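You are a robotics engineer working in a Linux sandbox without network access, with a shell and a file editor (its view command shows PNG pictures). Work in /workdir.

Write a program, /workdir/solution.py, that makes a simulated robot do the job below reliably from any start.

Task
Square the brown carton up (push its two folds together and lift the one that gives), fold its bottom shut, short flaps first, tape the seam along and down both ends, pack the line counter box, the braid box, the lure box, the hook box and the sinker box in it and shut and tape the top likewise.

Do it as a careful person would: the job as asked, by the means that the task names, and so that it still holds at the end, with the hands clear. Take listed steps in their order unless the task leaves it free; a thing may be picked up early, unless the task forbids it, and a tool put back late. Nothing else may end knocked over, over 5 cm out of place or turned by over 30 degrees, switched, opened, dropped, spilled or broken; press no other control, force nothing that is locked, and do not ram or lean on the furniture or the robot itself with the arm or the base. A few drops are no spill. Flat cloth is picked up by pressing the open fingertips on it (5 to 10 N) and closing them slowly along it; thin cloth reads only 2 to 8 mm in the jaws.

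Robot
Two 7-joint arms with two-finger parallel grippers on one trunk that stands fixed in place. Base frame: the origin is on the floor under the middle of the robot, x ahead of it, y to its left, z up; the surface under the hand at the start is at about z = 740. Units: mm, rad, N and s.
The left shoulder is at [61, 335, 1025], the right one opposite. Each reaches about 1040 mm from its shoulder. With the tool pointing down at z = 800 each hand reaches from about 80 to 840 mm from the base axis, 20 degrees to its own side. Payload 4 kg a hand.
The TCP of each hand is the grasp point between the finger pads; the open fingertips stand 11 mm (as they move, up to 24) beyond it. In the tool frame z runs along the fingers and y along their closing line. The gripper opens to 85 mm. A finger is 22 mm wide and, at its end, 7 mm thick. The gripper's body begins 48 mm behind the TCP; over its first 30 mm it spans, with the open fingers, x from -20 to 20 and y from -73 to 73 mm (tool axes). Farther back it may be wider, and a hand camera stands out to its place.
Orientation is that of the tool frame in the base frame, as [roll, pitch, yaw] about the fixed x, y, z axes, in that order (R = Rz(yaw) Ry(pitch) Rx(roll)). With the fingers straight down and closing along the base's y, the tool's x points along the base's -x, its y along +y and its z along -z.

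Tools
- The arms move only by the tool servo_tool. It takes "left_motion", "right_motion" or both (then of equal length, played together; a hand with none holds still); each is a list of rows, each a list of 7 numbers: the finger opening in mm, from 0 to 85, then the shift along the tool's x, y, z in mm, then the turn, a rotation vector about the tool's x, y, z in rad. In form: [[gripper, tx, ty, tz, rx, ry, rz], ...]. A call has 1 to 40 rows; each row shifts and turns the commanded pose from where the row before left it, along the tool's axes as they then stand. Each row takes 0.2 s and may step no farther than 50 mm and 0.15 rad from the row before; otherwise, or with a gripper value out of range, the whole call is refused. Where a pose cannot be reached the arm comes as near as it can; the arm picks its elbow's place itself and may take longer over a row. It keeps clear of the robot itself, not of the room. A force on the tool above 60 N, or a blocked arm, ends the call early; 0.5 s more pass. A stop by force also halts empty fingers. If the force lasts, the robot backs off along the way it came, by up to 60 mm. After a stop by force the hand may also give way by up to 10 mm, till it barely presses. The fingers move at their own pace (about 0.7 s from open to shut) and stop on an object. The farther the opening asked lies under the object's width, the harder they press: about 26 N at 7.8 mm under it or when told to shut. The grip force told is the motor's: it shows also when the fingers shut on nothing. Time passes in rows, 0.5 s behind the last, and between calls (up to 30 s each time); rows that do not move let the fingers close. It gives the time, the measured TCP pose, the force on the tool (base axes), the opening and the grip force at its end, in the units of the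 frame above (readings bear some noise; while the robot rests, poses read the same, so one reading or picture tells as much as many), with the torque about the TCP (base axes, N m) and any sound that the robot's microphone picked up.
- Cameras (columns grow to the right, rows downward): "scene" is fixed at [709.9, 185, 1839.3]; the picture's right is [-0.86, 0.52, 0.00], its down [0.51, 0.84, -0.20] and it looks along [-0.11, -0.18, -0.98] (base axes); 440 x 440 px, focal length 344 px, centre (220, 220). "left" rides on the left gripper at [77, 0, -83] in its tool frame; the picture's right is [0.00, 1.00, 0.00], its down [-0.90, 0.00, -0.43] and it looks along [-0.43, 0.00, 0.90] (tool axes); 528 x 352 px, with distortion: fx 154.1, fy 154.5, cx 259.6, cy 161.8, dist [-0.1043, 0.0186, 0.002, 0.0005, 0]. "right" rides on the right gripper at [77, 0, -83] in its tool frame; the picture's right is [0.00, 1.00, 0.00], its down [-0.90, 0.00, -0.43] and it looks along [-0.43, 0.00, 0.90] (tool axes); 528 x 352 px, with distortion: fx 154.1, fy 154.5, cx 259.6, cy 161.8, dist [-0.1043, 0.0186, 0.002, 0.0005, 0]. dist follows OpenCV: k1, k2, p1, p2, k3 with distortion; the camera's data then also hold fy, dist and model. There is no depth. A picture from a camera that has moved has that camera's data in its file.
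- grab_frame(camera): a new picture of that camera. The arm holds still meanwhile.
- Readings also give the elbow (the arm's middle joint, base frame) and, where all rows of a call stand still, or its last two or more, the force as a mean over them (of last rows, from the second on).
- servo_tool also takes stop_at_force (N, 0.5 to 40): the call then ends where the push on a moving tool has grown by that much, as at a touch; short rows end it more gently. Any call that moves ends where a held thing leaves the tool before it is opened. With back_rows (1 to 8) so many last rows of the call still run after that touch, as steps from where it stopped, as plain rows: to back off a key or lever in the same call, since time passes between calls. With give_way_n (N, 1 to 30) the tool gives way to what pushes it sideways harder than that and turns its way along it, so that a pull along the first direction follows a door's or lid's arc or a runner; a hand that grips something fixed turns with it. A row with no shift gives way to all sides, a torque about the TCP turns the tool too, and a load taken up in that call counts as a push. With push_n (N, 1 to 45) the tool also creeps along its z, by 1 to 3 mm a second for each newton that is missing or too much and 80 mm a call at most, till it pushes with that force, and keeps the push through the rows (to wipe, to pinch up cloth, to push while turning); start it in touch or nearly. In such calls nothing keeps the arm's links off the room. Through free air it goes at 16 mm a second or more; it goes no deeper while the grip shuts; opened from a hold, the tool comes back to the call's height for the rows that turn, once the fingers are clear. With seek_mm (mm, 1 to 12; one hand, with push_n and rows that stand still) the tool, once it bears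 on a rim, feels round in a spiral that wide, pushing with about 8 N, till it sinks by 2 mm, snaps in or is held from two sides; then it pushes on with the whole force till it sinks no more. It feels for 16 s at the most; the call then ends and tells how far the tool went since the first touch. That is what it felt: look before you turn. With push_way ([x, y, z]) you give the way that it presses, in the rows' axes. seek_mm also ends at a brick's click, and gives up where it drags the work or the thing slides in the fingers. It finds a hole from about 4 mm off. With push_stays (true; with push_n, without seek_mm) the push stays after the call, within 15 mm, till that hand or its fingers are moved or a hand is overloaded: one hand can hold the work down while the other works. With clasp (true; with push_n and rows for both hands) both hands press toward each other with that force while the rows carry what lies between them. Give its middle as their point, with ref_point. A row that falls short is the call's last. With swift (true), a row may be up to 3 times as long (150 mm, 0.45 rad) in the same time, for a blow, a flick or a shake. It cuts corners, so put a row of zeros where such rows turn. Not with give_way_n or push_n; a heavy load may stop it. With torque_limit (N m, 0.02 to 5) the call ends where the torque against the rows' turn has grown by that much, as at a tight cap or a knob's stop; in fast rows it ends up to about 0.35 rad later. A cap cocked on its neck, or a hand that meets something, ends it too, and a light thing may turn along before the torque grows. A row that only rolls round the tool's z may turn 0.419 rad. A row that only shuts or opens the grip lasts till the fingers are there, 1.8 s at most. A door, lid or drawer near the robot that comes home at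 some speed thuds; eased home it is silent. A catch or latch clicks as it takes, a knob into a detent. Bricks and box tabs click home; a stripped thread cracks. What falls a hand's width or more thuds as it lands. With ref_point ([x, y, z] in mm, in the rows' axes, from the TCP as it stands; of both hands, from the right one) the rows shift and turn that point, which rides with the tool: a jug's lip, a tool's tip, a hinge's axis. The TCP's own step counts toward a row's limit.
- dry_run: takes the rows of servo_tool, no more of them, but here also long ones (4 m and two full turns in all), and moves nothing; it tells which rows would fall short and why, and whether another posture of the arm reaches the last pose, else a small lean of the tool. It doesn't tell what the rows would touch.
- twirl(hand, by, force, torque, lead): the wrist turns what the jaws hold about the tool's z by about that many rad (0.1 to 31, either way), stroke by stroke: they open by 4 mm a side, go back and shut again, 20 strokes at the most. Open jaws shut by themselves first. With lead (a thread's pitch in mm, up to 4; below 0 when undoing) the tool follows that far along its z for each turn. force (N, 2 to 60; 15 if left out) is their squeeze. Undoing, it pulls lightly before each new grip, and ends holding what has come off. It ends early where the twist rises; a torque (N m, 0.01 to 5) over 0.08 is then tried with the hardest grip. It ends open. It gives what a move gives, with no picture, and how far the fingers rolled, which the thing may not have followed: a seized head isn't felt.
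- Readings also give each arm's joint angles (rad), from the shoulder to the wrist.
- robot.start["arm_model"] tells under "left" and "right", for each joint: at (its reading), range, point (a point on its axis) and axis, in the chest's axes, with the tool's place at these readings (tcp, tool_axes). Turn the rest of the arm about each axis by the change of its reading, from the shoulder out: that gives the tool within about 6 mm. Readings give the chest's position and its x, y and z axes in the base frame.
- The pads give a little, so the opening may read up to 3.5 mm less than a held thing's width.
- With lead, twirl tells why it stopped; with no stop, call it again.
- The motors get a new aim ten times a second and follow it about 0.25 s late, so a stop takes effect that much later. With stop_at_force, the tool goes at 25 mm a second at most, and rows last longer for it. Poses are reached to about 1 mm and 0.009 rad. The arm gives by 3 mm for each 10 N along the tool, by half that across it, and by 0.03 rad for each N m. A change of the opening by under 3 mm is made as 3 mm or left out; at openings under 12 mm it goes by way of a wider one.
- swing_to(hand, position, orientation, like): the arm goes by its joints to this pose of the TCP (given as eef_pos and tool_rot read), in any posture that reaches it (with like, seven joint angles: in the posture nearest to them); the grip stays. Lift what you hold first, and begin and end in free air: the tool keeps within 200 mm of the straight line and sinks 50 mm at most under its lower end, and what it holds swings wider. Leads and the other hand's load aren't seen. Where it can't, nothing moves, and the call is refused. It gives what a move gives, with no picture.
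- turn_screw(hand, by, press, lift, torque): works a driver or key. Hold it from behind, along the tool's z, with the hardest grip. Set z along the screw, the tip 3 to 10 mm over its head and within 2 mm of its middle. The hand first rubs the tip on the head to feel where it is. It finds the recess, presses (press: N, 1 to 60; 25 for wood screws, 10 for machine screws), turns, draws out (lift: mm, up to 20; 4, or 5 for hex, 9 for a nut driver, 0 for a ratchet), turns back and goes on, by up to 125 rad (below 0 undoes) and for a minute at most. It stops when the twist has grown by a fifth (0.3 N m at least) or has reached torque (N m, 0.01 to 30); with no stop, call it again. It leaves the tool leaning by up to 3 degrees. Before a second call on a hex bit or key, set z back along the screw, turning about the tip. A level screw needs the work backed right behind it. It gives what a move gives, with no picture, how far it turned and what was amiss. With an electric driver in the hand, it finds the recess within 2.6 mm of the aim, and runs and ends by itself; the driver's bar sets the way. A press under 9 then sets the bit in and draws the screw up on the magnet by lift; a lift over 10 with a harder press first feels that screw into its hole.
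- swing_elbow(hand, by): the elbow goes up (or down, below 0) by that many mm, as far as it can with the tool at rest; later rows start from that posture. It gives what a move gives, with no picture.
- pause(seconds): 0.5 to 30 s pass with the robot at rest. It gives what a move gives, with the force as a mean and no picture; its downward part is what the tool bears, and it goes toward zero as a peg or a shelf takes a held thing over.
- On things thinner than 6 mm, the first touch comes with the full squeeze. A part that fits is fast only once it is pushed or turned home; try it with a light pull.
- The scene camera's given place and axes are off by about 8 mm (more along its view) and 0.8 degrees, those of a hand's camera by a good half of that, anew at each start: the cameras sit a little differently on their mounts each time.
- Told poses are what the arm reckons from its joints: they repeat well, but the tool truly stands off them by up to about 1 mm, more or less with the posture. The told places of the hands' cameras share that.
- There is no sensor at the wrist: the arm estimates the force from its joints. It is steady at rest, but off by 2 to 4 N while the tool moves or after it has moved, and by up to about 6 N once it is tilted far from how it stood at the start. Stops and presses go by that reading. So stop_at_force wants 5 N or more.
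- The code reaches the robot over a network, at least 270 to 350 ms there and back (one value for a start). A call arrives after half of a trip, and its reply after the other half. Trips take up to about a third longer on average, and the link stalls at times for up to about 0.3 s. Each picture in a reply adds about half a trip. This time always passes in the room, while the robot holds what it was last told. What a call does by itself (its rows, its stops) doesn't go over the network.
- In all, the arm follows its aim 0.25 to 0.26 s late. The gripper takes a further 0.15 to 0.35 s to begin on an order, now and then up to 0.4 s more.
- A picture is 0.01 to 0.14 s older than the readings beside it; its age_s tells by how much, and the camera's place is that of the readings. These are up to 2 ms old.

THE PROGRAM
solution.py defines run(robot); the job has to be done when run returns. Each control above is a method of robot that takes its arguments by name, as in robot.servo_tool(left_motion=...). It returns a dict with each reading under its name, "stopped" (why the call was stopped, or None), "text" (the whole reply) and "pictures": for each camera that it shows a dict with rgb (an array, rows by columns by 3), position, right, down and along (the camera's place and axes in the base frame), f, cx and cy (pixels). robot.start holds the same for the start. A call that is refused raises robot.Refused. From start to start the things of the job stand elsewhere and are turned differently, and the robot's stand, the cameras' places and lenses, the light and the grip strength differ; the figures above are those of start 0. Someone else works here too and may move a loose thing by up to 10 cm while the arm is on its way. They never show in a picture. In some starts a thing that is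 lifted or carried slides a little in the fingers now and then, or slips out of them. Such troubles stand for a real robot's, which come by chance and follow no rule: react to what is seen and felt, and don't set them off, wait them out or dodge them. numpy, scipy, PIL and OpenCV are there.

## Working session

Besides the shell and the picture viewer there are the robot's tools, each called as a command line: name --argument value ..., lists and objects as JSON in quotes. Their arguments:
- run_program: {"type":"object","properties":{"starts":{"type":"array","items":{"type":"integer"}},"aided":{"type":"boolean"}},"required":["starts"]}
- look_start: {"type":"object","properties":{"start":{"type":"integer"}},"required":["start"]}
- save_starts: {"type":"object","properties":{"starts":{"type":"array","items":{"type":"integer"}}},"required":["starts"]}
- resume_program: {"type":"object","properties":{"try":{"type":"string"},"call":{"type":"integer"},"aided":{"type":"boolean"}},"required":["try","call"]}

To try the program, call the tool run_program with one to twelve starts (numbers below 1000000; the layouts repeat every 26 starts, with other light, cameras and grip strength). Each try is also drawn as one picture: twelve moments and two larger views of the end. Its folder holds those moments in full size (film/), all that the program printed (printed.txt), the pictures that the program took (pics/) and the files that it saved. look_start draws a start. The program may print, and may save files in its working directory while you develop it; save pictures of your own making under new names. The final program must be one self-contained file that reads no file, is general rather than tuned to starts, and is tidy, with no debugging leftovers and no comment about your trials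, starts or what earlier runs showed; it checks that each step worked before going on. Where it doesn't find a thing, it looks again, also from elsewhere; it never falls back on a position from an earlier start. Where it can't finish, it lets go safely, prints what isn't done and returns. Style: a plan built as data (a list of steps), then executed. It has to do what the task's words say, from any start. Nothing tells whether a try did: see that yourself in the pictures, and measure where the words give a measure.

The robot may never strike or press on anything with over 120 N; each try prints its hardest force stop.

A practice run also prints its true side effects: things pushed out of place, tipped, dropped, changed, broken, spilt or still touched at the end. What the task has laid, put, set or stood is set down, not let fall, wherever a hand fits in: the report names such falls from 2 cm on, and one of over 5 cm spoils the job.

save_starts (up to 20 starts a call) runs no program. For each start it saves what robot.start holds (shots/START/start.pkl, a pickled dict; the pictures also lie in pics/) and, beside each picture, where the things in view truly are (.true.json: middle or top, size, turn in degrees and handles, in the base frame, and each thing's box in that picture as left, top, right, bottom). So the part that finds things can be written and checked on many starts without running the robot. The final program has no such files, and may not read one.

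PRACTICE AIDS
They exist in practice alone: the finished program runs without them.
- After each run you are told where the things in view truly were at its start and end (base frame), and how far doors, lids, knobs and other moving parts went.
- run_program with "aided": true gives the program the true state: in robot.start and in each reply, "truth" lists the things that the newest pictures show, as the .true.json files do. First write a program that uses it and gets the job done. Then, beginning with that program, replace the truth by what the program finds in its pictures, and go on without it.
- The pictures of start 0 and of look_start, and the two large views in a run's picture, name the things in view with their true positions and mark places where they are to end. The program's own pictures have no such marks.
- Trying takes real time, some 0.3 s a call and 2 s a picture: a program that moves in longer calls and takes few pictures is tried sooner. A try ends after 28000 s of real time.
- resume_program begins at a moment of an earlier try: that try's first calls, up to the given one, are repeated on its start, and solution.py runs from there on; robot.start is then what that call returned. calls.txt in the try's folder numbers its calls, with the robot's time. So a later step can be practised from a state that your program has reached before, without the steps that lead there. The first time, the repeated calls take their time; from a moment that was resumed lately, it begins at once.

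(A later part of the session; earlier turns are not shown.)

```bash
cd /workdir; cat src/50_job* src/60_square*
```

```text
# ---------------------------------------------------------------- what is known while the job goes on

BOXES = {'line counter box': ((85, 52, 40), (27, 7, 0.8, 150)),
         'braid box': ((75, 52, 36), (120, 45, 0.25, 70)),
         'lure box': ((110, 38, 28), (217, 25, 0.4, 110)),
         'hook box': ((66, 38, 24), (4, 11, 0.5, 175)),
         'sinker box': ((60, 44, 28), (54, 10, 0.6, 150))}
ON_LEGS, ON_BOTTOM = TABLE + 126, TABLE + 52      # height of the carton's middle
TABLE_TOP = block(np.eye(4), (150, 1500), (-900, 900), (0, TABLE))
OVERHEAD = block(np.eye(4), (-500, 1500), (-900, 900), (1560, 2500))
TRIES = 3


class Job:
    def __init__(self, robot):
        self.robot = robot
        self.mounts = {camera: np.zeros(6) for camera in MOUNT_SPREAD}
        self.carton, self.gun = Carton(), Gun()
        self.boxes = {name: Box(name, *looks) for name, looks in BOXES.items()}
        self.packed, self.held = [], {}
        self.grasp, self.first_glimpse = {}, {}      # a grasp is a held thing's pose in the tool frame
        self.edge = self.leaflet = self.gun_home = self.gun_rest = None
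        self.arms = Arms(robot, self.obstacles)

    def things(self, *but):
        """Blocks of the things that are in no hand."""
        return [part for thing in (self.carton, self.gun, *self.boxes.values())
                if thing not in but and thing not in self.held.values() for part in thing.bulk()]

    def obstacles(self):
        if self.gun_home is None:
            return [(raised(TABLE_TOP[0], 150), TABLE_TOP[1]), OVERHEAD]
        return self.room() + self.things()

    def room(self):
        """The table, the overhead camera's space, the sloping leaflet, the wall and the clutter beyond the gun."""
        return [TABLE_TOP, OVERHEAD, block(self.leaflet @ pose(rotation=turn(X, 36)), (0, 700), (0, 300), (-200, 0)),
                block(self.leaflet, (-900, 1200), (260, 500), (0, 1200)),
                block(self.gun_home, (-200, 600), (100, 700), (-30, 60))]

    def take(self, *cameras):
        arms = self.arms.body('left') + self.arms.body('right')
        return [View(camera, self.robot.grab_frame(camera=camera)['pictures'][camera], self.mounts, arms)
                for camera in cameras or MOUNT_SPREAD]

    def stand_by(self, target, nearer=0, hands=HANDS):
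        """Hands to where their cameras look at a place from either side."""
        for hand in hands:
            eyes = [target + (-130 - nearer - k, (300 - nearer) * SIDE[hand], 330 + k / 3) for k in range(0, 250, 60)]
            self.arms.travel(hand, [self.arms.roomy(hand, [camera_at(eye, target) for eye in eyes])])

    def park(self, hand):
        """A hand out of the other's way, with its camera still on the carton."""
        self.arms.travel(hand, [camera_at(vec(360, 40 + 490 * SIDE[hand], 1130), vec(600, 90, TABLE))])

    def sight_carton(self, views, unknown):
        """Fit the carton to pictures; unknown gives the range of each angle that may have changed much."""
        carton, others = self.carton, self.things(self.carton, *self.packed)
        carton.spread[4:] = [0, 0, 5 * (carton.angle > 5 or 6 in unknown)] + [0] * 8 if carton.lying else \
            [0.5, 0.5, 3] + [8] * 4 + [2 * (carton.state[11] < 45)] * 4
        first = carton.state.copy()
        for span, step, turns in ((18, 6, range(-6, 7, 3)), (120, 8, range(-32, 33, 4))):
            carton.state = first.copy()
            for _ in range(1 + bool(unknown)):
                search(carton, views, span, step, turns, others)
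                for k, (low, high) in unknown.items():
                    search(carton, views, 12 * carton.lying, 6, np.arange(low, high + 1, 4) - carton.state[k], others, k)
                span, step, turns = 9, 3, range(-2, 3, 2)
            refine([carton], views, others)
            if agreement(carton, views, others)[0] > 0.3:
                return True
        carton.state = first
        return False

    def see_carton(self, unknown=(), hands=()):
        """Look at the carton; the named hands are free to go and look.  Gives its middle, level."""
        for attempt in range(TRIES):
            self.stand_by(self.carton.middle()[:3, 3], 70 * attempt, hands)
            if self.sight_carton(self.take(), dict(unknown)):
                return upright(*self.carton.middle()[:3, 3], self.carton.state[3])
        raise Trouble('the carton is not to be seen')

    def sight(self, thing, views):
        """Fit a thing on the table to pictures: near its last place, else anywhere."""
        others, first = self.things(thing, *self.packed), thing.state.copy()
        search(thing, views, 12, 3, range(-6, 7, 3), others)
        refine([thing], views, others)
        edges, colour = agreement(thing, views, others)
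        if edges < 0.5 or colour < 0.15:
            edges, colour = find(thing, views, others)
        if edges < 0.45 or colour < 0.15:
            thing.state = first
            return False
        return True

    def see(self, thing, hands):
        """Look at a thing on the table, if need be from elsewhere too."""
        for attempt in range(TRIES + 1):
            if attempt:
                self.stand_by(thing.place()[:3, 3] * (0.8 if thing is self.gun else 1, 1, 1), 70 * (attempt - 1), hands)
            if self.sight(thing, self.take('scene', *hands)):
                return thing.place()
        raise Trouble('the %s is not to be seen' % thing.name)

    def pick(self, hand, thing):
        """Take note that the jaws have closed on a thing."""
        arms, tool = self.arms, inverse(self.arms.pose(hand))
        self.held[hand], self.grasp[hand] = thing, tool @ thing.place()
        arms.load[hand] = [(tool @ M, half) for M, half in thing.bulk()]
        arms.least_width[hand] = (arms.width(hand) + arms.opening[hand]) / 2
        if thing is not self.carton:
            self.first_glimpse[hand] = self.glimpse(hand)

    def glimpse(self, hand):
        """How far off its grasp the hand's camera sees the held thing; None if that is not clear."""
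        thing, views = self.held[hand], self.take(hand)
        thing.hold(self.arms.pose(hand) @ self.grasp[hand])
        usual, thing.spread = thing.spread, vec(8, 3, 6, 1.5, 1.5, 8)
        refine([thing], views, reaches=(12, 9, 6, 4, 3, 2, 1.5))
        thing.spread = usual
        return thing.state.copy() if agreement(thing, views)[0] > 0.35 else None

    def present_grasp(self, hand):
        """The grasp, with what the held thing has slid between the jaws since it was taken."""
        first, now = self.first_glimpse[hand], self.glimpse(hand)
        if first is None or now is None:
            return self.grasp[hand]
        x, _, z, _, _, pitch = now - first
        return self.grasp[hand] @ pose((x, 0, z), turn(Y, pitch))

    def let_go(self, hand, opening, rests):
        """Open a hand.  What it held is taken to rest at the given pose."""
        self.held.pop(hand).put(rests)
        self.arms.load[hand] = ()
        self.arms.grip(**{hand: opening})

    def under(self, hand, height):
        """Where the thing of a hand would come to lie if it dropped straight down."""
        M = self.arms.pose(hand) @ self.grasp[hand]
        return upright(*M[:2, 3], height, yaw_of(M))

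    def least_lean(self, hand, make, leans, spare=8):
        """The first of these leans at which the poses made with it are all within reach."""
        room = [self.arms.chain[hand].spare_reach(*make(lean)) for lean in leans]
        return leans[int(np.argmax(np.minimum(room, spare)))]

    def best_spot(self, height, works, off_boxes):
        """Where the carton best stands: on the table, off the other things, and in reach for the works.

        Each work is a hand and the poses that it has to take, in the carton's frame.
        """
        loose = outline([part for box in self.boxes.values() if box not in self.packed for part in box.blocks()], 5)
        hand = self.gun.place() @ GUN_GRASP
        arm = np.vstack([np.linspace(hand[:3, 3], wrist(hand), 8), np.linspace(wrist(hand), self.arms.chain['left'].shoulder, 14)])
        places = np.array([(x, y, height) for x in range(440, 760, 10) for y in range(-60, 300, 10)], float)
        best = -np.inf, None
        for yaw in range(75, 111, 5):
            R = turn(Z, yaw)

            def outside(points, half):
                out = np.abs((points - places[:, None]) @ R) - half
                return (np.linalg.norm(np.maximum(out, 0), axis=2) + np.minimum(out.max(axis=2), 0)).min(axis=1)

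            corners = places[:, None] + np.array([(114 * a, 79 * b, 0) for a in (1, -1) for b in (1, -1)]) @ R.T
            rooms = [-apply(inverse(self.edge), corners)[..., 1].max(axis=1) - 12,
                     -apply(inverse(self.leaflet), corners)[..., 1].max(axis=1) - 30,
                     outside(loose, (114, 79, 200)) - off_boxes, outside(arm, (114, 79, 60)) - 55]
            for hand, poses in works:
                wrists = places[:, None] + np.array([wrist(M) for M in poses]) @ R.T
                arms = wrists - self.arms.chain[hand].shoulder
                stretch = np.linalg.norm(arms, axis=2)
                elbow = np.arccos(np.clip((stretch - 78600 / stretch) / 628, -1, 1))
                bend = np.arccos((arms * (np.array([M[:3, 2] for M in poses]) @ R.T)).sum(axis=2) / stretch) - elbow
                crossing = 130 + SIDE[hand] * wrists[..., 1]
                rooms += [2 * np.min([720 - stretch, stretch - 290], axis=(0, 2)), np.min([150 * (1.9 - bend), crossing], axis=(0, 2))]
            marks = sum(np.minimum(room, 25) + 3 * np.minimum(room, 0) for room in rooms)
            marks -= abs(yaw - 90) / 4 + np.linalg.norm(places[:, :2] - (580, 100), axis=1) / 50
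            if marks.max() > best[0]:
                self.dbg = np.array(rooms)[:, marks.argmax()]
                best = marks.max(), pose(places[marks.argmax()], R)
        return best[1]


def look_round(job):
    """Find everything, and from several sides, which also tells how the cameras sit on their mounts."""
    carton, gun, arms = job.carton, job.gun, job.arms
    for attempt in range(TRIES):
        job.stand_by(vec(600, 60, TABLE + 40), 70 * attempt)
        views = job.take()
        find(carton, views[:1])
        refine([carton], views, reaches=(7, 5, 4, 3, 2), mounts=job.mounts)
        if agreement(carton, views)[0] > 0.4:
            break
    else:
        raise Trouble('the flat carton is not to be seen')
    middle, near = apply(carton.place(), [(0, 0, 0), (-230, -60, 0)])
    sights = {'left': [(vec(640, 330, 1090), vec(1000, 120, TABLE), Z), (middle + (-40, 30, 330), middle, X),
                       (middle + (-100, 20, 280), middle - 30 * X, Y)],
              'right': [(near + (20, -30, 330), near, X), (near + (0, -60, 270), near + 40 * X, -Y)]}
    for hand in HANDS:
        back = arms.aim[hand]
        for place, target, up in sights[hand]:
            arms.travel(hand, [camera_at(place, target, up)])
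            views += job.take(hand)
        arms.travel(hand, [back])
    refine([carton], views, reaches=(6, 4, 3, 2, 1.5), mounts=job.mounts)
    found = [carton]
    for thing in (gun, *job.boxes.values()):
        if find(thing, views, [part for other in found for part in other.bulk()])[0] > 0.4:
            found.append(thing)
    for _ in range(2):
        refine(found, views, mounts=job.mounts)
    job.edge = border(views[0], middle[:2], 1, (-200, 350), (90, 330))
    job.leaflet = border(views[0], middle[:2], -1, (-130, 130), (130, 480))
    for thing in (gun, *job.boxes.values()):
        if thing not in found:
            thing.state[:2] = (900, 100) if thing is gun else near[:2]
            job.see(thing, HANDS)
    job.leaflet = job.leaflet @ pose((apply(inverse(job.leaflet), gun.place()[:3, 3])[0] + 130, 0, 0))
    job.gun_home = gun.place()


# ---------------------------------------------------------------- squaring the carton up
# The flat carton's frame has its origin on the table under the near fold, and x points to the far fold.

def flat_frame(carton):
    return carton.place() @ pose((-185, 0, -Carton.BOARD))


def near_finger(C, x, z):
    return C @ hand_at(vec(x, 0, z), DOWN, (11, 0, 20))


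def far_finger(C, x, z, lean=0):
    return C @ hand_at(vec(x, 0, z + max(lean, 0) / 5), turn(Y, lean) @ DOWN, (-11, 0, 20))


def cage(C, angle, depth=0, back=0):
    """The open right hand astride the upper near corner of the lying carton, whose walls meet at this angle."""
    opening, lean = 55, 25
    R = frame(vec(sin(lean), 0, -cos(lean)), -Y)
    z = 8 + 150 * sin(angle) - opening * sin(lean) - depth
    if angle > 90 - lean:
        x = 150 - (4 + (z - 4) * cos(angle)) / sin(angle)
    else:
        x = 147 - 150 * cos(angle) + (4 + 150 * sin(angle) - z) * sin(lean) / cos(lean)
    return C @ hand_at(vec(x - back, 0, z), R, (0, -np.sign(R[0, 1]) * opening / 2, tip(opening)))


def room_to_square(job, C, others):
    """By how much the tightest of the needs of squaring is met, were the flat carton at C."""
    taken = [block(C, (-26, 400), (-33, 33), (-50, 200)), block(C, (0, 370), (-127, 127), (-50, 200))]
    left, right = (job.arms.chain[hand] for hand in HANDS)
    return min(distances(others, taken).min() - 6,
               left.spare_reach(far_finger(C, 380, 3, -6), far_finger(C, 263, 6, 14), far_finger(C, 246, 6, 22)) - 6,
               right.spare_reach(cage(C, 135), near_finger(C, 0, 160)) - 6,
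               415 - left.spare_reach(C @ pose((126, 0, 79), turn(X, -90)) @ LEG_PINCH @ pose((0, 0, -60))),
               -apply(inverse(job.edge) @ C, [(0, 51, 0), (390, 51, 0)])[:, 1].max() - 15,
               -apply(inverse(job.leaflet) @ C, [(0, -127, 0), (370, -127, 0)])[:, 1].max() - 10)


def slide_flat(job):
    """Slide the flat carton under two fingertips until both folds are free and in reach."""
    arms = job.arms
    shoves = sorted(itertools.product(range(-180, 91, 10), range(-100, 181, 10), range(-20, 46, 5)),
                    key=lambda shove: np.hypot(*shove[:2]) + 2.5 * abs(shove[2]))
    for _ in range(TRIES):
        C, others = flat_frame(job.carton), outline(job.things(job.carton), 9)
        if room_to_square(job, C, others) > -3:
            return
        best = -np.inf, C
        for x, y, turned in shoves:
            goal = C @ upright(185 + x, y, 0, turned) @ pose((-185, 0, 0))
            room = room_to_square(job, goal, others)
            if room > best[0] + 0.5 and all(distances(others, [block(between(C, goal, share), (0, 370), (-127, 127),
                                                                     (-50, 200))]).min() > 0 for share in (0.25, 0.5, 0.75)):
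                best = room, goal
            if best[0] > 4:
                break
        if best[0] < room_to_square(job, C, others) + 3:
            return
        stations = [between(C, best[1], share) for share in np.linspace(0, 1, 7)]
        ways = {}
        for hand, x in (('left', 280), ('right', 50)):
            toward = unit((arms.chain[hand].shoulder - apply(C, (x, 0, 0)))[:2] @ C[:2, :2])

            def press(lean):
                R = frame(-vec(*toward * sin(lean), cos(lean)), X)
                return [station @ hand_on(vec(x, 0, 5.5), Z, R) for station in stations]

            ways[hand] = press(job.least_lean(hand, press, (12, 20, 28, 36, 44), 15))
            arms.opening[hand] = 0
            arms.travel(hand, [raised(ways[hand][0], 70)] + ways[hand])
        job.see_carton()
        if apart(flat_frame(job.carton), C)[0] < 12:
            arms.move(**{hand: raised(way[0], 15) for hand, way in ways.items()})
            arms.move(**{hand: way[0] for hand, way in ways.items()}, speed=20, rest=1)
            arms.go(**ways, speed=40, spin=10, rest=1)
            arms.move(**{hand: raised(arms.aim[hand], 80) for hand in HANDS})
            job.carton.put(best[1] @ pose((185, 0, Carton.BOARD)))
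        job.see_carton(hands=HANDS)


def pop_open(job, harder):
    """Push the two folds together and lift the near one, which gives."""
    arms, carton = job.arms, job.carton
    arms.opening.update(left=50, right=50)
    for _ in range(TRIES):
        C = flat_frame(carton)
        lean = job.least_lean('left', lambda lean: [far_finger(C, 380, 3, lean), far_finger(C, 380, 60, lean)], (0, -3, -6, -9), 5)
        arms.travel('left', [far_finger(C, 380, 60, lean), far_finger(C, 378, 3, lean), far_finger(C, 246, 6, 22)],
                    others=[near_finger(C, 24, 140)])
        arms.travel('right', [near_finger(C, -6, 90), near_finger(C, -6, 3), near_finger(C, 24, 140), cage(C, 135)],
                    others=[far_finger(C, 275, 6, 16)])
        job.see_carton()
        if max(apart(flat_frame(carton), C)) < 10:
            break
        slide_flat(job)
    C = flat_frame(carton)

    def squeeze(far, near, z, **how):
        arms.move(left=far_finger(C, far, z, lean), right=near_finger(C, near, z), **how)

    squeeze(378, -6, 45)
    squeeze(378, -6, 3, speed=50)
    squeeze(366, 10, 3, speed=20)
    squeeze(366, 12, 23, speed=20)
    squeeze(354 - harder, 24 + harder, 23, speed=10, rest=2)
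    arms.move(left=far_finger(C, 354 - harder, 6, lean), right=near_finger(C, 24, 78), speed=30, rest=3)
    push = (arms.force('left') - arms.force('right')) @ C[:3, 0] / 2
    carton.put(C @ pose((175, 0, Carton.BOARD)))
    carton.state[6] = 35
    if push > 19:
        squeeze(366, 10, 3, speed=20)
        squeeze(378, -6, 3, speed=20)
    elif job.sight_carton(job.take(), {6: (3, 47)}) and carton.angle > 20:
        angles = (45, 55, 65, 78, 60, 45, 35)
        arms.move(left=[far_finger(C, 244 + 150 * cos(a), 6, max(lean, a - 62)) for a in angles],
                  right=[near_finger(C, 24, 150 * sin(a) - 8) for a in angles], speed=40, rest=2)
        arms.move(left=far_finger(C, 381, 6, lean), right=near_finger(C, 8, 60), speed=40)
    arms.move(left=raised(arms.aim['left'], 55), right=near_finger(C, -6, 160))
    carton.put(C @ pose((190, 0, Carton.BOARD)))


def overbend(job):
    """Push the walls well past the square and keep them there, so that they spring back to the square."""
    arms, carton = job.arms, job.carton
    C, first = flat_frame(carton), min(carton.angle, 88)
    lean = job.least_lean('left', lambda lean: [far_finger(C, 378, 6, lean)], (0, -3, -6, -9), 5)
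    angles = np.linspace(first, 90, 8)
    drawn = 150 * (cos(first) - cos(angles))
    behind = [far_finger(C, 372 - shift, 6, max(lean, a - 68)) for a, shift in zip(angles, drawn)]
    astride = [cage(C, a, -1, shift) for a, shift in zip(angles, drawn)]
    arms.opening.update(left=50, right=55)
    if apart(arms.aim['left'], behind[0])[0] > 30:
        arms.travel('left', [behind[0] @ pose((8, 0, -90))] + behind)
    arms.travel('right', [cage(C, first, -60, 15)] + astride + [cage(C, 135, 0, drawn[-1])])
    arms.move(left=behind[0] @ pose((4, 0, 0)), right=cage(C, first, -3, 10), speed=100)
    arms.move(left=behind, right=astride, speed=40, rest=1)
    arms.move(right=cage(C, 90, 6, drawn[-1]), speed=15, rest=1)
    C = C @ pose((1.5 - drawn[-1], 0, 0))
    arms.move(left=[far_finger(C, 390, 6, 20), far_finger(C, 470, 30, 0), far_finger(C, 500, 200, -20)])
    arms.move(right=[cage(C, *step) for step in ((95, 5), (100, 4), (110, 2), (120, 1), (137, 1))], speed=30)
    arms.wait(30)
    arms.move(right=[cage(C, a, -4) for a in (120, 110, 100, 90)] + [cage(C, 90, -10, 10), cage(C, 90, -80, 20)], speed=50)
    carton.put(C @ pose((185, 0, Carton.BOARD)))
    carton.state[6] = 88


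def square_up(job):
    for attempt in range(2 * TRIES):
        if job.carton.angle < 12:
            pop_open(job, min(2 * attempt, 6))
            job.see_carton({6: (2, 50)})
        else:
            overbend(job)
            job.see_carton({6: (30, 98)}, HANDS)
        if job.carton.angle > 85:
            return
    raise Trouble('the carton does not stay square')


LEG_PINCH = pose((0, -77, 103), frame(vec(-sin(30), 0, -cos(30)), -X))


def stand_up(job):
    """Pinch the upper long flap of the bottom and stand the carton on its top flaps."""
    arms, carton = job.arms, job.carton
    W = job.best_spot(ON_LEGS, [('left', [raised(LEG_PINCH, 20)]), *closing_works(), *clasping_works(0)], 20)
    for _ in range(2 * TRIES):
        K = carton.middle()
        if not carton.lying and max(apart(K, W)) < 20:
            return
        carried = [pose((*between(K, W, share)[:2, 3], height), between(K, W, share)[:3, :3]) @ LEG_PINCH
                   for share, height in ((0, 890), (0.25, 925), (0.5, 935), (0.75, 920), (1, 890))]
        arms.opening['left'] = 50
        arms.travel('left', [K @ LEG_PINCH @ pose((0, 0, -70)), K @ LEG_PINCH, *carried, W @ LEG_PINCH])
        job.see_carton()
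        if apart(carton.middle(), K)[0] > 10:
            continue
        arms.move(left=carton.middle() @ LEG_PINCH, rest=1)
        arms.grip(left=0)
        if arms.width('left') > 1:
            job.pick('left', carton)
            try:
                arms.move(left=carried, speed=80, spin=22, rest=1)
                arms.go(left=raised(W, 2) @ LEG_PINCH, speed=25, rest=2, guard=12)
            except Lost:
                pass
            middle = arms.pose('left') @ inverse(LEG_PINCH)
            carton.lying = middle[2, 2] < 0.7
            rests = upright(*middle[:2, 3], TABLE + Carton.BOARD if carton.lying else ON_LEGS, yaw_of(middle))
            job.let_go('left', 40, rests @ pose(-75 * carton.lying * X))
        arms.opening['left'] = 40
        arms.move(left=arms.aim['left'] @ pose((0, 0, -60)), rest=1)
        job.see_carton(hands=HANDS)
    raise Trouble('the carton does not stand in its place')
```

```bash
cd /workdir; cat src/70_shut*
```

```text
# ---------------------------------------------------------------- folding the flaps
# Poses are in the standing carton's frame: x along the seam to the robot's left, y towards the robot.

def on_flap(out, folded, along_flap):
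    """A place on the outer face of the flap on this side, and that face's normal."""
    hinge = 112 * out + 47 * Z if abs(out[0]) > 0.5 else 77 * out + 51 * Z
    normal = cos(folded) * out + sin(folded) * Z
    return hinge + along_flap * (cos(folded) * Z - sin(folded) * out) + 2 * normal, normal


def short_finger(hand, folded, off=0):
    out, lean = SIDE[hand] * X, np.interp(folded, (0, 90, 135), (40, 25, 15))
    place, normal = on_flap(out, folded, 60)
    return hand_on(place + off * normal, normal, frame(-sin(lean) * out - cos(lean) * Z, out))


def near_flap_finger(folded, off=0):
    """The right hand bears on the flap's edge at first: a level push would slide the light carton away."""
    R = turn(Y, -25) @ turn(X, -25) @ frame(-Z, -Y)
    if folded < 60:
        return hand_at(on_flap(Y, folded, Carton.FLAP)[0] - 55 * X, R, (0, 0, tip(0) + off))
    place, normal = on_flap(Y, folded, 64)
    return hand_on(place + off * normal - 55 * X, normal, R)


def far_flap_finger(folded, off=0, lean=0):
    place, normal = on_flap(-Y, folded, 60)
    return hand_on(place + off * normal - 10 * X, normal, turn(X, -lean) @ frame(-sin(35) * X - cos(35) * Z, X))


def on_short_flaps(off, lean):
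    """The open left hand by the far wall, with a fingertip on each short flap."""
    return hand_at(vec(0, -45, 30), turn(X, -lean) @ turn(Y, 6) @ frame(-Z, -Y), (0, 0, tip(85) + off))


def bar(x, z, y):
    """The shut right hand, nearly level, with its fingers across the seam."""
    return hand_at(vec(x, y, z), frame(-cos(14) * Y - sin(14) * Z, Z), (-11, 0, 24))


def closing_works():
    return [('left', [short_finger('left', 0, 20), short_finger('left', 60), on_short_flaps(112, 10),
                      raised(far_flap_finger(0, 15, 10), 30), gun_at(-160, 0, 88) @ GUN_GRASP, gun_at(160, 0, 50) @ GUN_GRASP]),
            ('right', [short_finger('right', 0, 20), short_finger('right', 120), near_flap_finger(0, 15),
                       near_flap_finger(90), bar(40, 120, -40), bar(-60, 75, 110)])]


def farthest_fold(job, side):
    """How far a short flap can be bent into the carton before it meets what is packed."""
    W, packed = job.carton.middle(), [part for box in job.packed for part in box.blocks()]
    for folded in range(90, 135):
        sheet = [on_flap(side * X, folded, r)[0] + y * Y for r in (40, 60, Carton.FLAP) for y in range(-70, 71, 10)]
        if distances(apply(W, sheet), packed).min() < 4:
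            return folded
    return 135


def fold_short_flaps(job):
    """Bend both short flaps well past the level, so that they spring back to near it."""
    arms, carton = job.arms, job.carton
    arms.opening.update(left=0, right=0)
    W = job.see_carton()
    overbent = {hand: farthest_fold(job, SIDE[hand]) for hand in HANDS}
    for _ in range(2 * TRIES):
        first = {'left': carton.flaps[0], 'right': carton.flaps[2]}
        if min(first.values()) > 66:
            return

        def stroke(hand):
            return [W @ short_finger(hand, folded) for folded in np.linspace(first[hand], overbent[hand], 12)]

        for hand in HANDS:
            arms.travel(hand, [W @ short_finger(hand, first[hand], 25)] + stroke(hand))
        before, W = W, job.see_carton()
        if max(apart(before, W)) > 12:
            continue
        arms.move(**{hand: stroke(hand) for hand in HANDS}, speed=40)
        arms.wait(20)
        arms.move(**{hand: [W @ short_finger(hand, folded, 3) for folded in (overbent[hand] - 12, 95, 80)]
                     + [W @ raised(short_finger(hand, 70, 3), 85)] for hand in HANDS}, speed=60)
        carton.flaps[::2] = 78
        W = job.see_carton({7: (-8, 96), 9: (-8, 96)})
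    raise Trouble('the short flaps do not stay down')


def fold_long_flaps(job):
    """Fold both long flaps and keep them shut for a while, so that they stay half shut.

    The short flaps stand up a little and would bar the first long one, so the left hand holds them down meanwhile.
    """
    arms, carton = job.arms, job.carton
    W = job.see_carton()
    for _ in range(2 * TRIES):
        near, far = carton.flaps[1::2]
        if min(near, far) > 35:
            return
        lean = job.least_lean('left', lambda lean: [W @ on_short_flaps(112, lean)], (0, 4, 7, 10))
        hold = far < 20

        def near_stroke():
            return [W @ near_flap_finger(folded) for folded in np.linspace(near, 97, 12)]

        arms.opening.update(left=85, right=0)
        if hold:
            arms.travel('left', [W @ on_short_flaps(off, lean) for off in (112, 0)])
        arms.travel('right', [W @ near_flap_finger(near, 25)] + near_stroke())
        before, W = W, job.see_carton()
        if max(apart(before, W)) > 12:
            continue
        if hold:
            arms.move(left=[W @ on_short_flaps(off, lean) for off in (60, 0)], speed=50, rest=1)
        arms.move(right=near_stroke(), speed=30, rest=1)
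        if hold:
            arms.move(left=W @ on_short_flaps(112, lean))
        carton.flaps[:3] = 90
        W = job.see_carton({8: (-8, 92)})
        if carton.flaps[1] < 70:
            arms.move(right=raised(arms.aim['right'], 100))
            W = job.see_carton({8: (-8, 92)})
            continue
        lean = job.least_lean('left', lambda lean: [W @ raised(far_flap_finger(0, 15, lean), 30)], (0, 5, 10, 15))
        stroke = [W @ far_flap_finger(far, 12, lean)] + [W @ far_flap_finger(a, 0, lean) for a in np.linspace(far, 93, 9)]
        arms.opening['left'] = 0
        arms.travel('left', [raised(stroke[0], 40)] + stroke)
        arms.move(left=stroke, speed=30)
        arms.wait(45)
        arms.move(left=[W @ far_flap_finger(a, 3, lean) for a in (80, 65, 50, 38)] + [W @ raised(far_flap_finger(38, 3, lean), 50)],
                  right=[W @ near_flap_finger(a, 5) for a in (80, 65, 50, 38)] + [W @ near_flap_finger(38, 50)], speed=50)
        carton.flaps[:] = 87, 50, 87, 50
        W = job.see_carton({8: (-8, 92), 10: (-8, 92)})
    raise Trouble('the long flaps do not fold')


# ---------------------------------------------------------------- the tape gun

GUN_GRASP = pose((-95, -30, 5), frame(vec(sin(52), 0, -cos(52)), Z))
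HANDLE_END = vec(-178, -30, 6)


def end_pinch(G, askew=0, pitch=25):
    """The left hand round the very end of the gun's handle, pointing along it and down by the pitch."""
    return G @ pose(HANDLE_END, turn(Z, askew) @ frame(vec(cos(pitch), 0, -sin(pitch)), Z))


def shove_gun(job, plan):
    """Slide the gun on the table by the end of its handle.

    From the gun's pose, plan gives how far to swivel it about its roll and how far then to pull it.
    """
    arms, G = job.arms, job.gun.place()
    arms.opening['left'] = 60
    for _ in range(TRIES):
        swivel, pull = plan(G)
        turned = G @ upright(0, 0, 0, swivel)
        goal = turned @ pose((-pull, 0, 0))
        pitch = job.least_lean('left', lambda pitch: [end_pinch(G, swivel, pitch), end_pinch(goal, 0, pitch)], (49, 41, 33, 25), 12)
        arc = [end_pinch(G @ upright(0, 0, 0, a), swivel - a, pitch) for a in np.linspace(0, swivel, 5)]
        pulled = end_pinch(goal, 0, pitch)
        arms.travel('left', [arc[0] @ pose((12, 0, -65))] + arc + [pulled, pulled @ pose((12, 0, -65))])
        before, G = G, job.see(job.gun, ['left'])
        if max(apart(before, G)) < 6:
            break
    arms.move(left=arc[0], speed=60)
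    arms.opening['left'] = 42
    arms.move(left=arc, speed=25)
    arms.grip(left=0)
    if arms.width('left') > 15:
        arms.go(left=pulled, speed=40, rest=1)
        job.gun.put(goal)
    arms.grip(left=60)
    arms.move(left=arms.aim['left'] @ pose((12, 0, -65)), speed=60)
    job.see(job.gun, ['left'])


def draw_gun_near(job):
    """Swivel and pull the gun no farther than it takes for the left hand to reach round its handle."""
    chain = job.arms.chain['left']

    def plan(G):
        turned = (yaw_of(G) - yaw_of(job.gun_home) + 180) % 360 - 180
        least = next((a for a in range(0, 30, 2) if chain.spare_reach(end_pinch(G, a)) > 5), 30)
        ways = [(a, pull) for a in range(least, int(max(least, 21 - turned)) + 1) for pull in range(0, 200, 5)]
        return max(ways, key=lambda way: 9 * min(10, chain.spare_reach(
            G @ upright(0, 0, 0, way[0]) @ pose((-way[1], 0, 0)) @ GUN_GRASP)) - way[0] - way[1])

    for _ in range(TRIES):
        if chain.spare_reach(job.gun.place() @ GUN_GRASP) > 3:
            return
        shove_gun(job, plan)
    if chain.spare_reach(job.gun.place() @ GUN_GRASP) < 0:
        raise Trouble('the tape gun is out of reach')


def push_gun_home(job):
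    def plan(G):
        return 0, -apply(inverse(G), job.gun_home[:3, 3])[0]

    for _ in range(TRIES):
        if abs(plan(job.gun.place())[1]) < 22:
            return
        shove_gun(job, plan)
    raise Trouble('the tape gun is not back in its place')


def gun_at(x, z, pitch):
    """The gun with its roller's axle at (x, z) over the seam and its handle raised by this angle."""
    nose, back = -cos(pitch) * X - sin(pitch) * Z, cos(pitch) * Z - sin(pitch) * X
    return pose((x, 0, z), np.column_stack([nose, back, Y])) @ pose(-Gun.ROLLER)


def way_up(grasp):
    """The gun's way off the table: first nearer, for the stretched arm can hardly lift it."""
    back = -unit(grasp[:3, 2] * (1, 1, 0))
    return [pose(nearer * back + height * Z) @ grasp for nearer, height in ((3, 8), (60, 22), (100, 150))]


def take_gun(job, later):
    """Take the gun by its handle, in a posture that suits the later poses."""
    arms, gun = job.arms, job.gun
    for _ in range(2 * TRIES):
        draw_gun_near(job)
        G = gun.place()
        grasp = G @ GUN_GRASP
        arms.opening['left'] = 60
        arms.travel('left', [grasp @ pose((0, 0, -110)), grasp, *way_up(grasp)], later)
        if max(apart(job.see(gun, ['left']), G)) > 15 or arms.chain['left'].spare_reach(gun.place() @ GUN_GRASP) < 0:
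            continue
        grasp = gun.place() @ GUN_GRASP
        arms.move(left=grasp @ pose((0, 0, -55)))
        arms.move(left=grasp, speed=60, rest=1)
        arms.grip(left=0)
        if 19 < arms.width('left') < 26:
            if job.gun_rest is None:
                job.gun_rest = gun.place()
            gun.put(arms.pose('left') @ inverse(GUN_GRASP))
            job.pick('left', gun)
            arms.move(left=way_up(grasp), speed=45)
            return
        arms.grip(left=60)
        arms.move(left=grasp @ pose((0, 0, -110)))
    raise Trouble('the tape gun cannot be taken')


def lay_gun_down(job):
    arms = job.arms
    rest = job.gun_rest @ inverse(job.grasp['left'])
    arms.travel('left', [*way_up(rest)[::-1], rest])
    rest = job.gun_rest @ inverse(job.present_grasp('left'))
    arms.move(left=way_up(rest)[1::-1], speed=60)
    arms.go(left=raised(rest, -1), speed=25, rest=1, guard=12)
    job.let_go('left', 60, job.gun_rest)
    arms.move(left=arms.aim['left'] @ pose((0, 0, -110)))
    job.see(job.gun, ['left'])


def with_gun(job, later, work):
    """Take the gun, do some work with it and lay it down; False if it slipped out on the way."""
    try:
        take_gun(job, later)
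        work()
        lay_gun_down(job)
        return True
    except Lost:
        job.let_go('left', 60, job.under('left', Gun.HEIGHT))
        job.see(job.gun, ['left'])
        return False


# Where the roller's axle is aimed (x, z) and the handle's pitch.  The aim lies a little inside the carton,
# and the springs of arm and grip turn that into the roller's pressure.
UP_THE_NEAR_END = [(-135, -5, 88), (-115, -5, 88), (-115, 48, 88), (-118, 62, 88), (-113, 70, 88), (-99, 69, 88),
                   (-88, 61, 88), (-70, 60, 88)]
ALONG_THE_SEAM = [(0, 60, 65), (80, 60, 40)]
DOWN_THE_FAR_END = [(110, 60, 35), (119, 59, 33), (123, 54, 31), (121, 45, 30), (113, 42, 30), (113, 0, 30)]
CUTTING = [(115, 0, pitch) for pitch in (40, 47, 52, 56, 60)]
AWAY = [(140, 0, 56), (170, 40, 56)]


def hold_flaps(job):
    """Press the long flaps down with the right hand; gives the carton's middle.

    The fingertips keep pace with the far flap's edge, for if they slid on it they would drag the carton along.
    """
    arms, carton = job.arms, job.carton
    arms.opening['right'] = 0
    for _ in range(TRIES):
        W = job.see_carton({8: (30, 92), 10: (30, 92)}, ['left'])
        edges = [on_flap(-Y, folded, Carton.FLAP)[0] for folded in np.linspace(min(carton.flaps[3], 88), 90, 7)]
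        way = [W @ bar(40, z - 1.5 * k, y - 12) for k, (_, y, z) in enumerate(edges)]
        above = W @ bar(40, 75 + Carton.FLAP * cos(min(carton.flaps[1::2])), edges[0][1] - 12)
        arms.travel('right', [above] + way + [W @ bar(40, 75, 110), W @ bar(-60, 75, 110), W @ bar(-60, 45, -2)],
                    others=[W @ gun_at(x, z, 88) @ GUN_GRASP for x, z in ((-165, 30), (-115, -5), (-70, 60))])
        arms.move(right=way, speed=40, rest=1)
        carton.flaps[:] = 88
        W = job.see_carton({8: (60, 92), 10: (60, 92)})
        if min(carton.flaps[1::2]) > 80 and -26 < apply(inverse(W) @ arms.pose('right'), (-11, 0, 24))[1] < -2:
            return W
        arms.move(right=above, speed=60)
    raise Trouble('the flaps cannot be held shut')


def run_tape(job, way):
    """With the gun in hand, lay one strip up the near end, along the seam and down the far end, and cut it."""
    arms = job.arms
    arms.travel('left', way)
    W, grasp = job.see_carton(), inverse(job.present_grasp('left'))

    def roll(stations, speed=30):
        arms.move(left=[W @ gun_at(*station) @ grasp for station in stations], speed=speed, rest=1)

    roll(UP_THE_NEAR_END)
    arms.move(right=[raised(arms.aim['right'], 25), W @ bar(40, 75, 110)])
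    roll(ALONG_THE_SEAM, 45)
    arms.move(right=[W @ bar(-60, 75, 110), W @ bar(-60, 70, -2)])
    arms.move(right=W @ bar(-60, 44, -2), speed=20, rest=1)
    W = job.see_carton()
    roll(DOWN_THE_FAR_END)
    arms.heard = ''
    for station in CUTTING:
        roll([station])
        if 'snap' in arms.heard:
            break
    roll(AWAY, 60)


def tape_shows(view, W, strip, beside):
    """How much the colour along a strip on the carton differs from that on both sides of it."""
    colours = [np.log(np.median(sample(view.rgb, view.pixels(apply(W, strip + k * beside))), axis=0) + 10)
               for k in (0, -1, 1)]
    return min(np.linalg.norm(colours[0] - other) for other in colours[1:])


def taped(job):
    """Whether tape is seen down both ends and along the seam."""
    W = job.carton.middle()
    for hand in HANDS:
        eyes = [vec(SIDE[hand] * (300 - k / 2), 30 + k, 190 + k / 2) for k in (0, 40, 80, 120)]
        job.arms.travel(hand, [job.arms.roomy(hand, [W @ camera_at(eye, vec(SIDE[hand] * 100, 0, 20)) for eye in eyes])])
    W, marks = job.see_carton(), []
    for hand, view in zip(HANDS, job.take(*HANDS)):
        down = np.array([(SIDE[hand] * 114, y, z) for y in range(-12, 13, 4) for z in range(12, 26, 3)])
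        top = np.array([(SIDE[hand] * x, y, 54) for y in (-15, -10, 10, 15) for x in range(10, 80, 8)])
        marks += [tape_shows(view, W, strip, 48 * Y) for strip in (down, top)]
    return min(marks) > 0.1


def tape_seam(job):
    arms = job.arms
    for _ in range(TRIES):
        W = hold_flaps(job)
        way = [W @ gun_at(*station) @ GUN_GRASP
               for station in [(-165, 30, 88)] + UP_THE_NEAR_END + ALONG_THE_SEAM + DOWN_THE_FAR_END + CUTTING + AWAY]
        with_gun(job, way, lambda: run_tape(job, way))
        arms.move(right=[raised(arms.aim['right'], 30), W @ bar(0, 130, 100)])
        if taped(job):
            return
    raise Trouble('the tape does not show all along')


# ---------------------------------------------------------------- turning the carton over

def clasp(hand, rolled, off, lifted):
    """The open hand with its fingertips at an end wall, while the carton is rolled about its seam."""
    end, pitch = SIDE[hand] * X, 30 - rolled * 65 / 180
    return raised(pose(rotation=turn(X, rolled)) @ hand_on((114 + off) * end, end, frame(-cos(pitch) * end - sin(pitch) * Z, -Z), 85), lifted)


def clasping_works(rolled):
    return [(hand, [clasp(hand, rolled, 50, 20), clasp(hand, rolled, 0, 85)]) for hand in HANDS]


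def turn_over(job):
    """Clasp the carton by its ends, roll it half a turn and set it down on its taped bottom."""
    arms, carton = job.arms, job.carton
    packing = [('left', [raised(hand_at(vec(x, -20, 0), turn(X, -16) @ DOWN, (0, 0, 0)), 170) for x in (0, 48)]),
               ('right', [raised(hand_at(vec(-48, -20, 0), turn(Y, -8) @ turn(X, -16) @ DOWN, (0, 0, 0)), 170)])]
    goal = job.best_spot(ON_BOTTOM + 1, packing + closing_works() + clasping_works(180), 40)
    arms.opening.update(left=85, right=85)
    W = carton.middle()
    for _ in range(TRIES):
        W = upright(*W[:3, 3], yaw_of(W))
        high = raised(goal, W[2, 3] - goal[2, 3])

        def roll(hand, nearer):
            return [between(W, high, a / 180) @ pose(nearer * sin(a) * Y) @ clasp(hand, a, -4, 85) for a in range(0, 181, 15)]

        nearer = max(job.least_lean(hand, lambda nearer: roll(hand, nearer), (0, 25, 50, 75), 15) for hand in HANDS)
        ways = {hand: roll(hand, nearer) + [goal @ clasp(hand, 180, -4, 20)] for hand in HANDS}
        for hand in HANDS:
            arms.travel(hand, [W @ clasp(hand, 0, 50, 20), W @ clasp(hand, 0, 0, 0)] + ways[hand])
        before, W = W, job.see_carton()
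        if max(apart(before, W)) < 8:
            break
    arms.move(**{hand: W @ clasp(hand, 0, 8, 0) for hand in HANDS}, speed=80)
    arms.move(**{hand: W @ clasp(hand, 0, -4, 0) for hand in HANDS}, speed=15, rest=1)
    arms.move(**{hand: W @ clasp(hand, 0, -4, 40) for hand in HANDS}, speed=60)
    arms.move(**ways, speed=80, spin=28)
    arms.move(**{hand: goal @ clasp(hand, 180, -4, 0) for hand in HANDS}, speed=25, rest=2)
    arms.move(**{hand: [goal @ clasp(hand, 180, 15, 0), goal @ clasp(hand, 180, 50, 70)] for hand in HANDS}, speed=80)
    carton.put(raised(goal, -1))
    carton.state[6:] = [180 - carton.angle] + [0] * 4 + [90] * 4
    job.see_carton(hands=HANDS)
```

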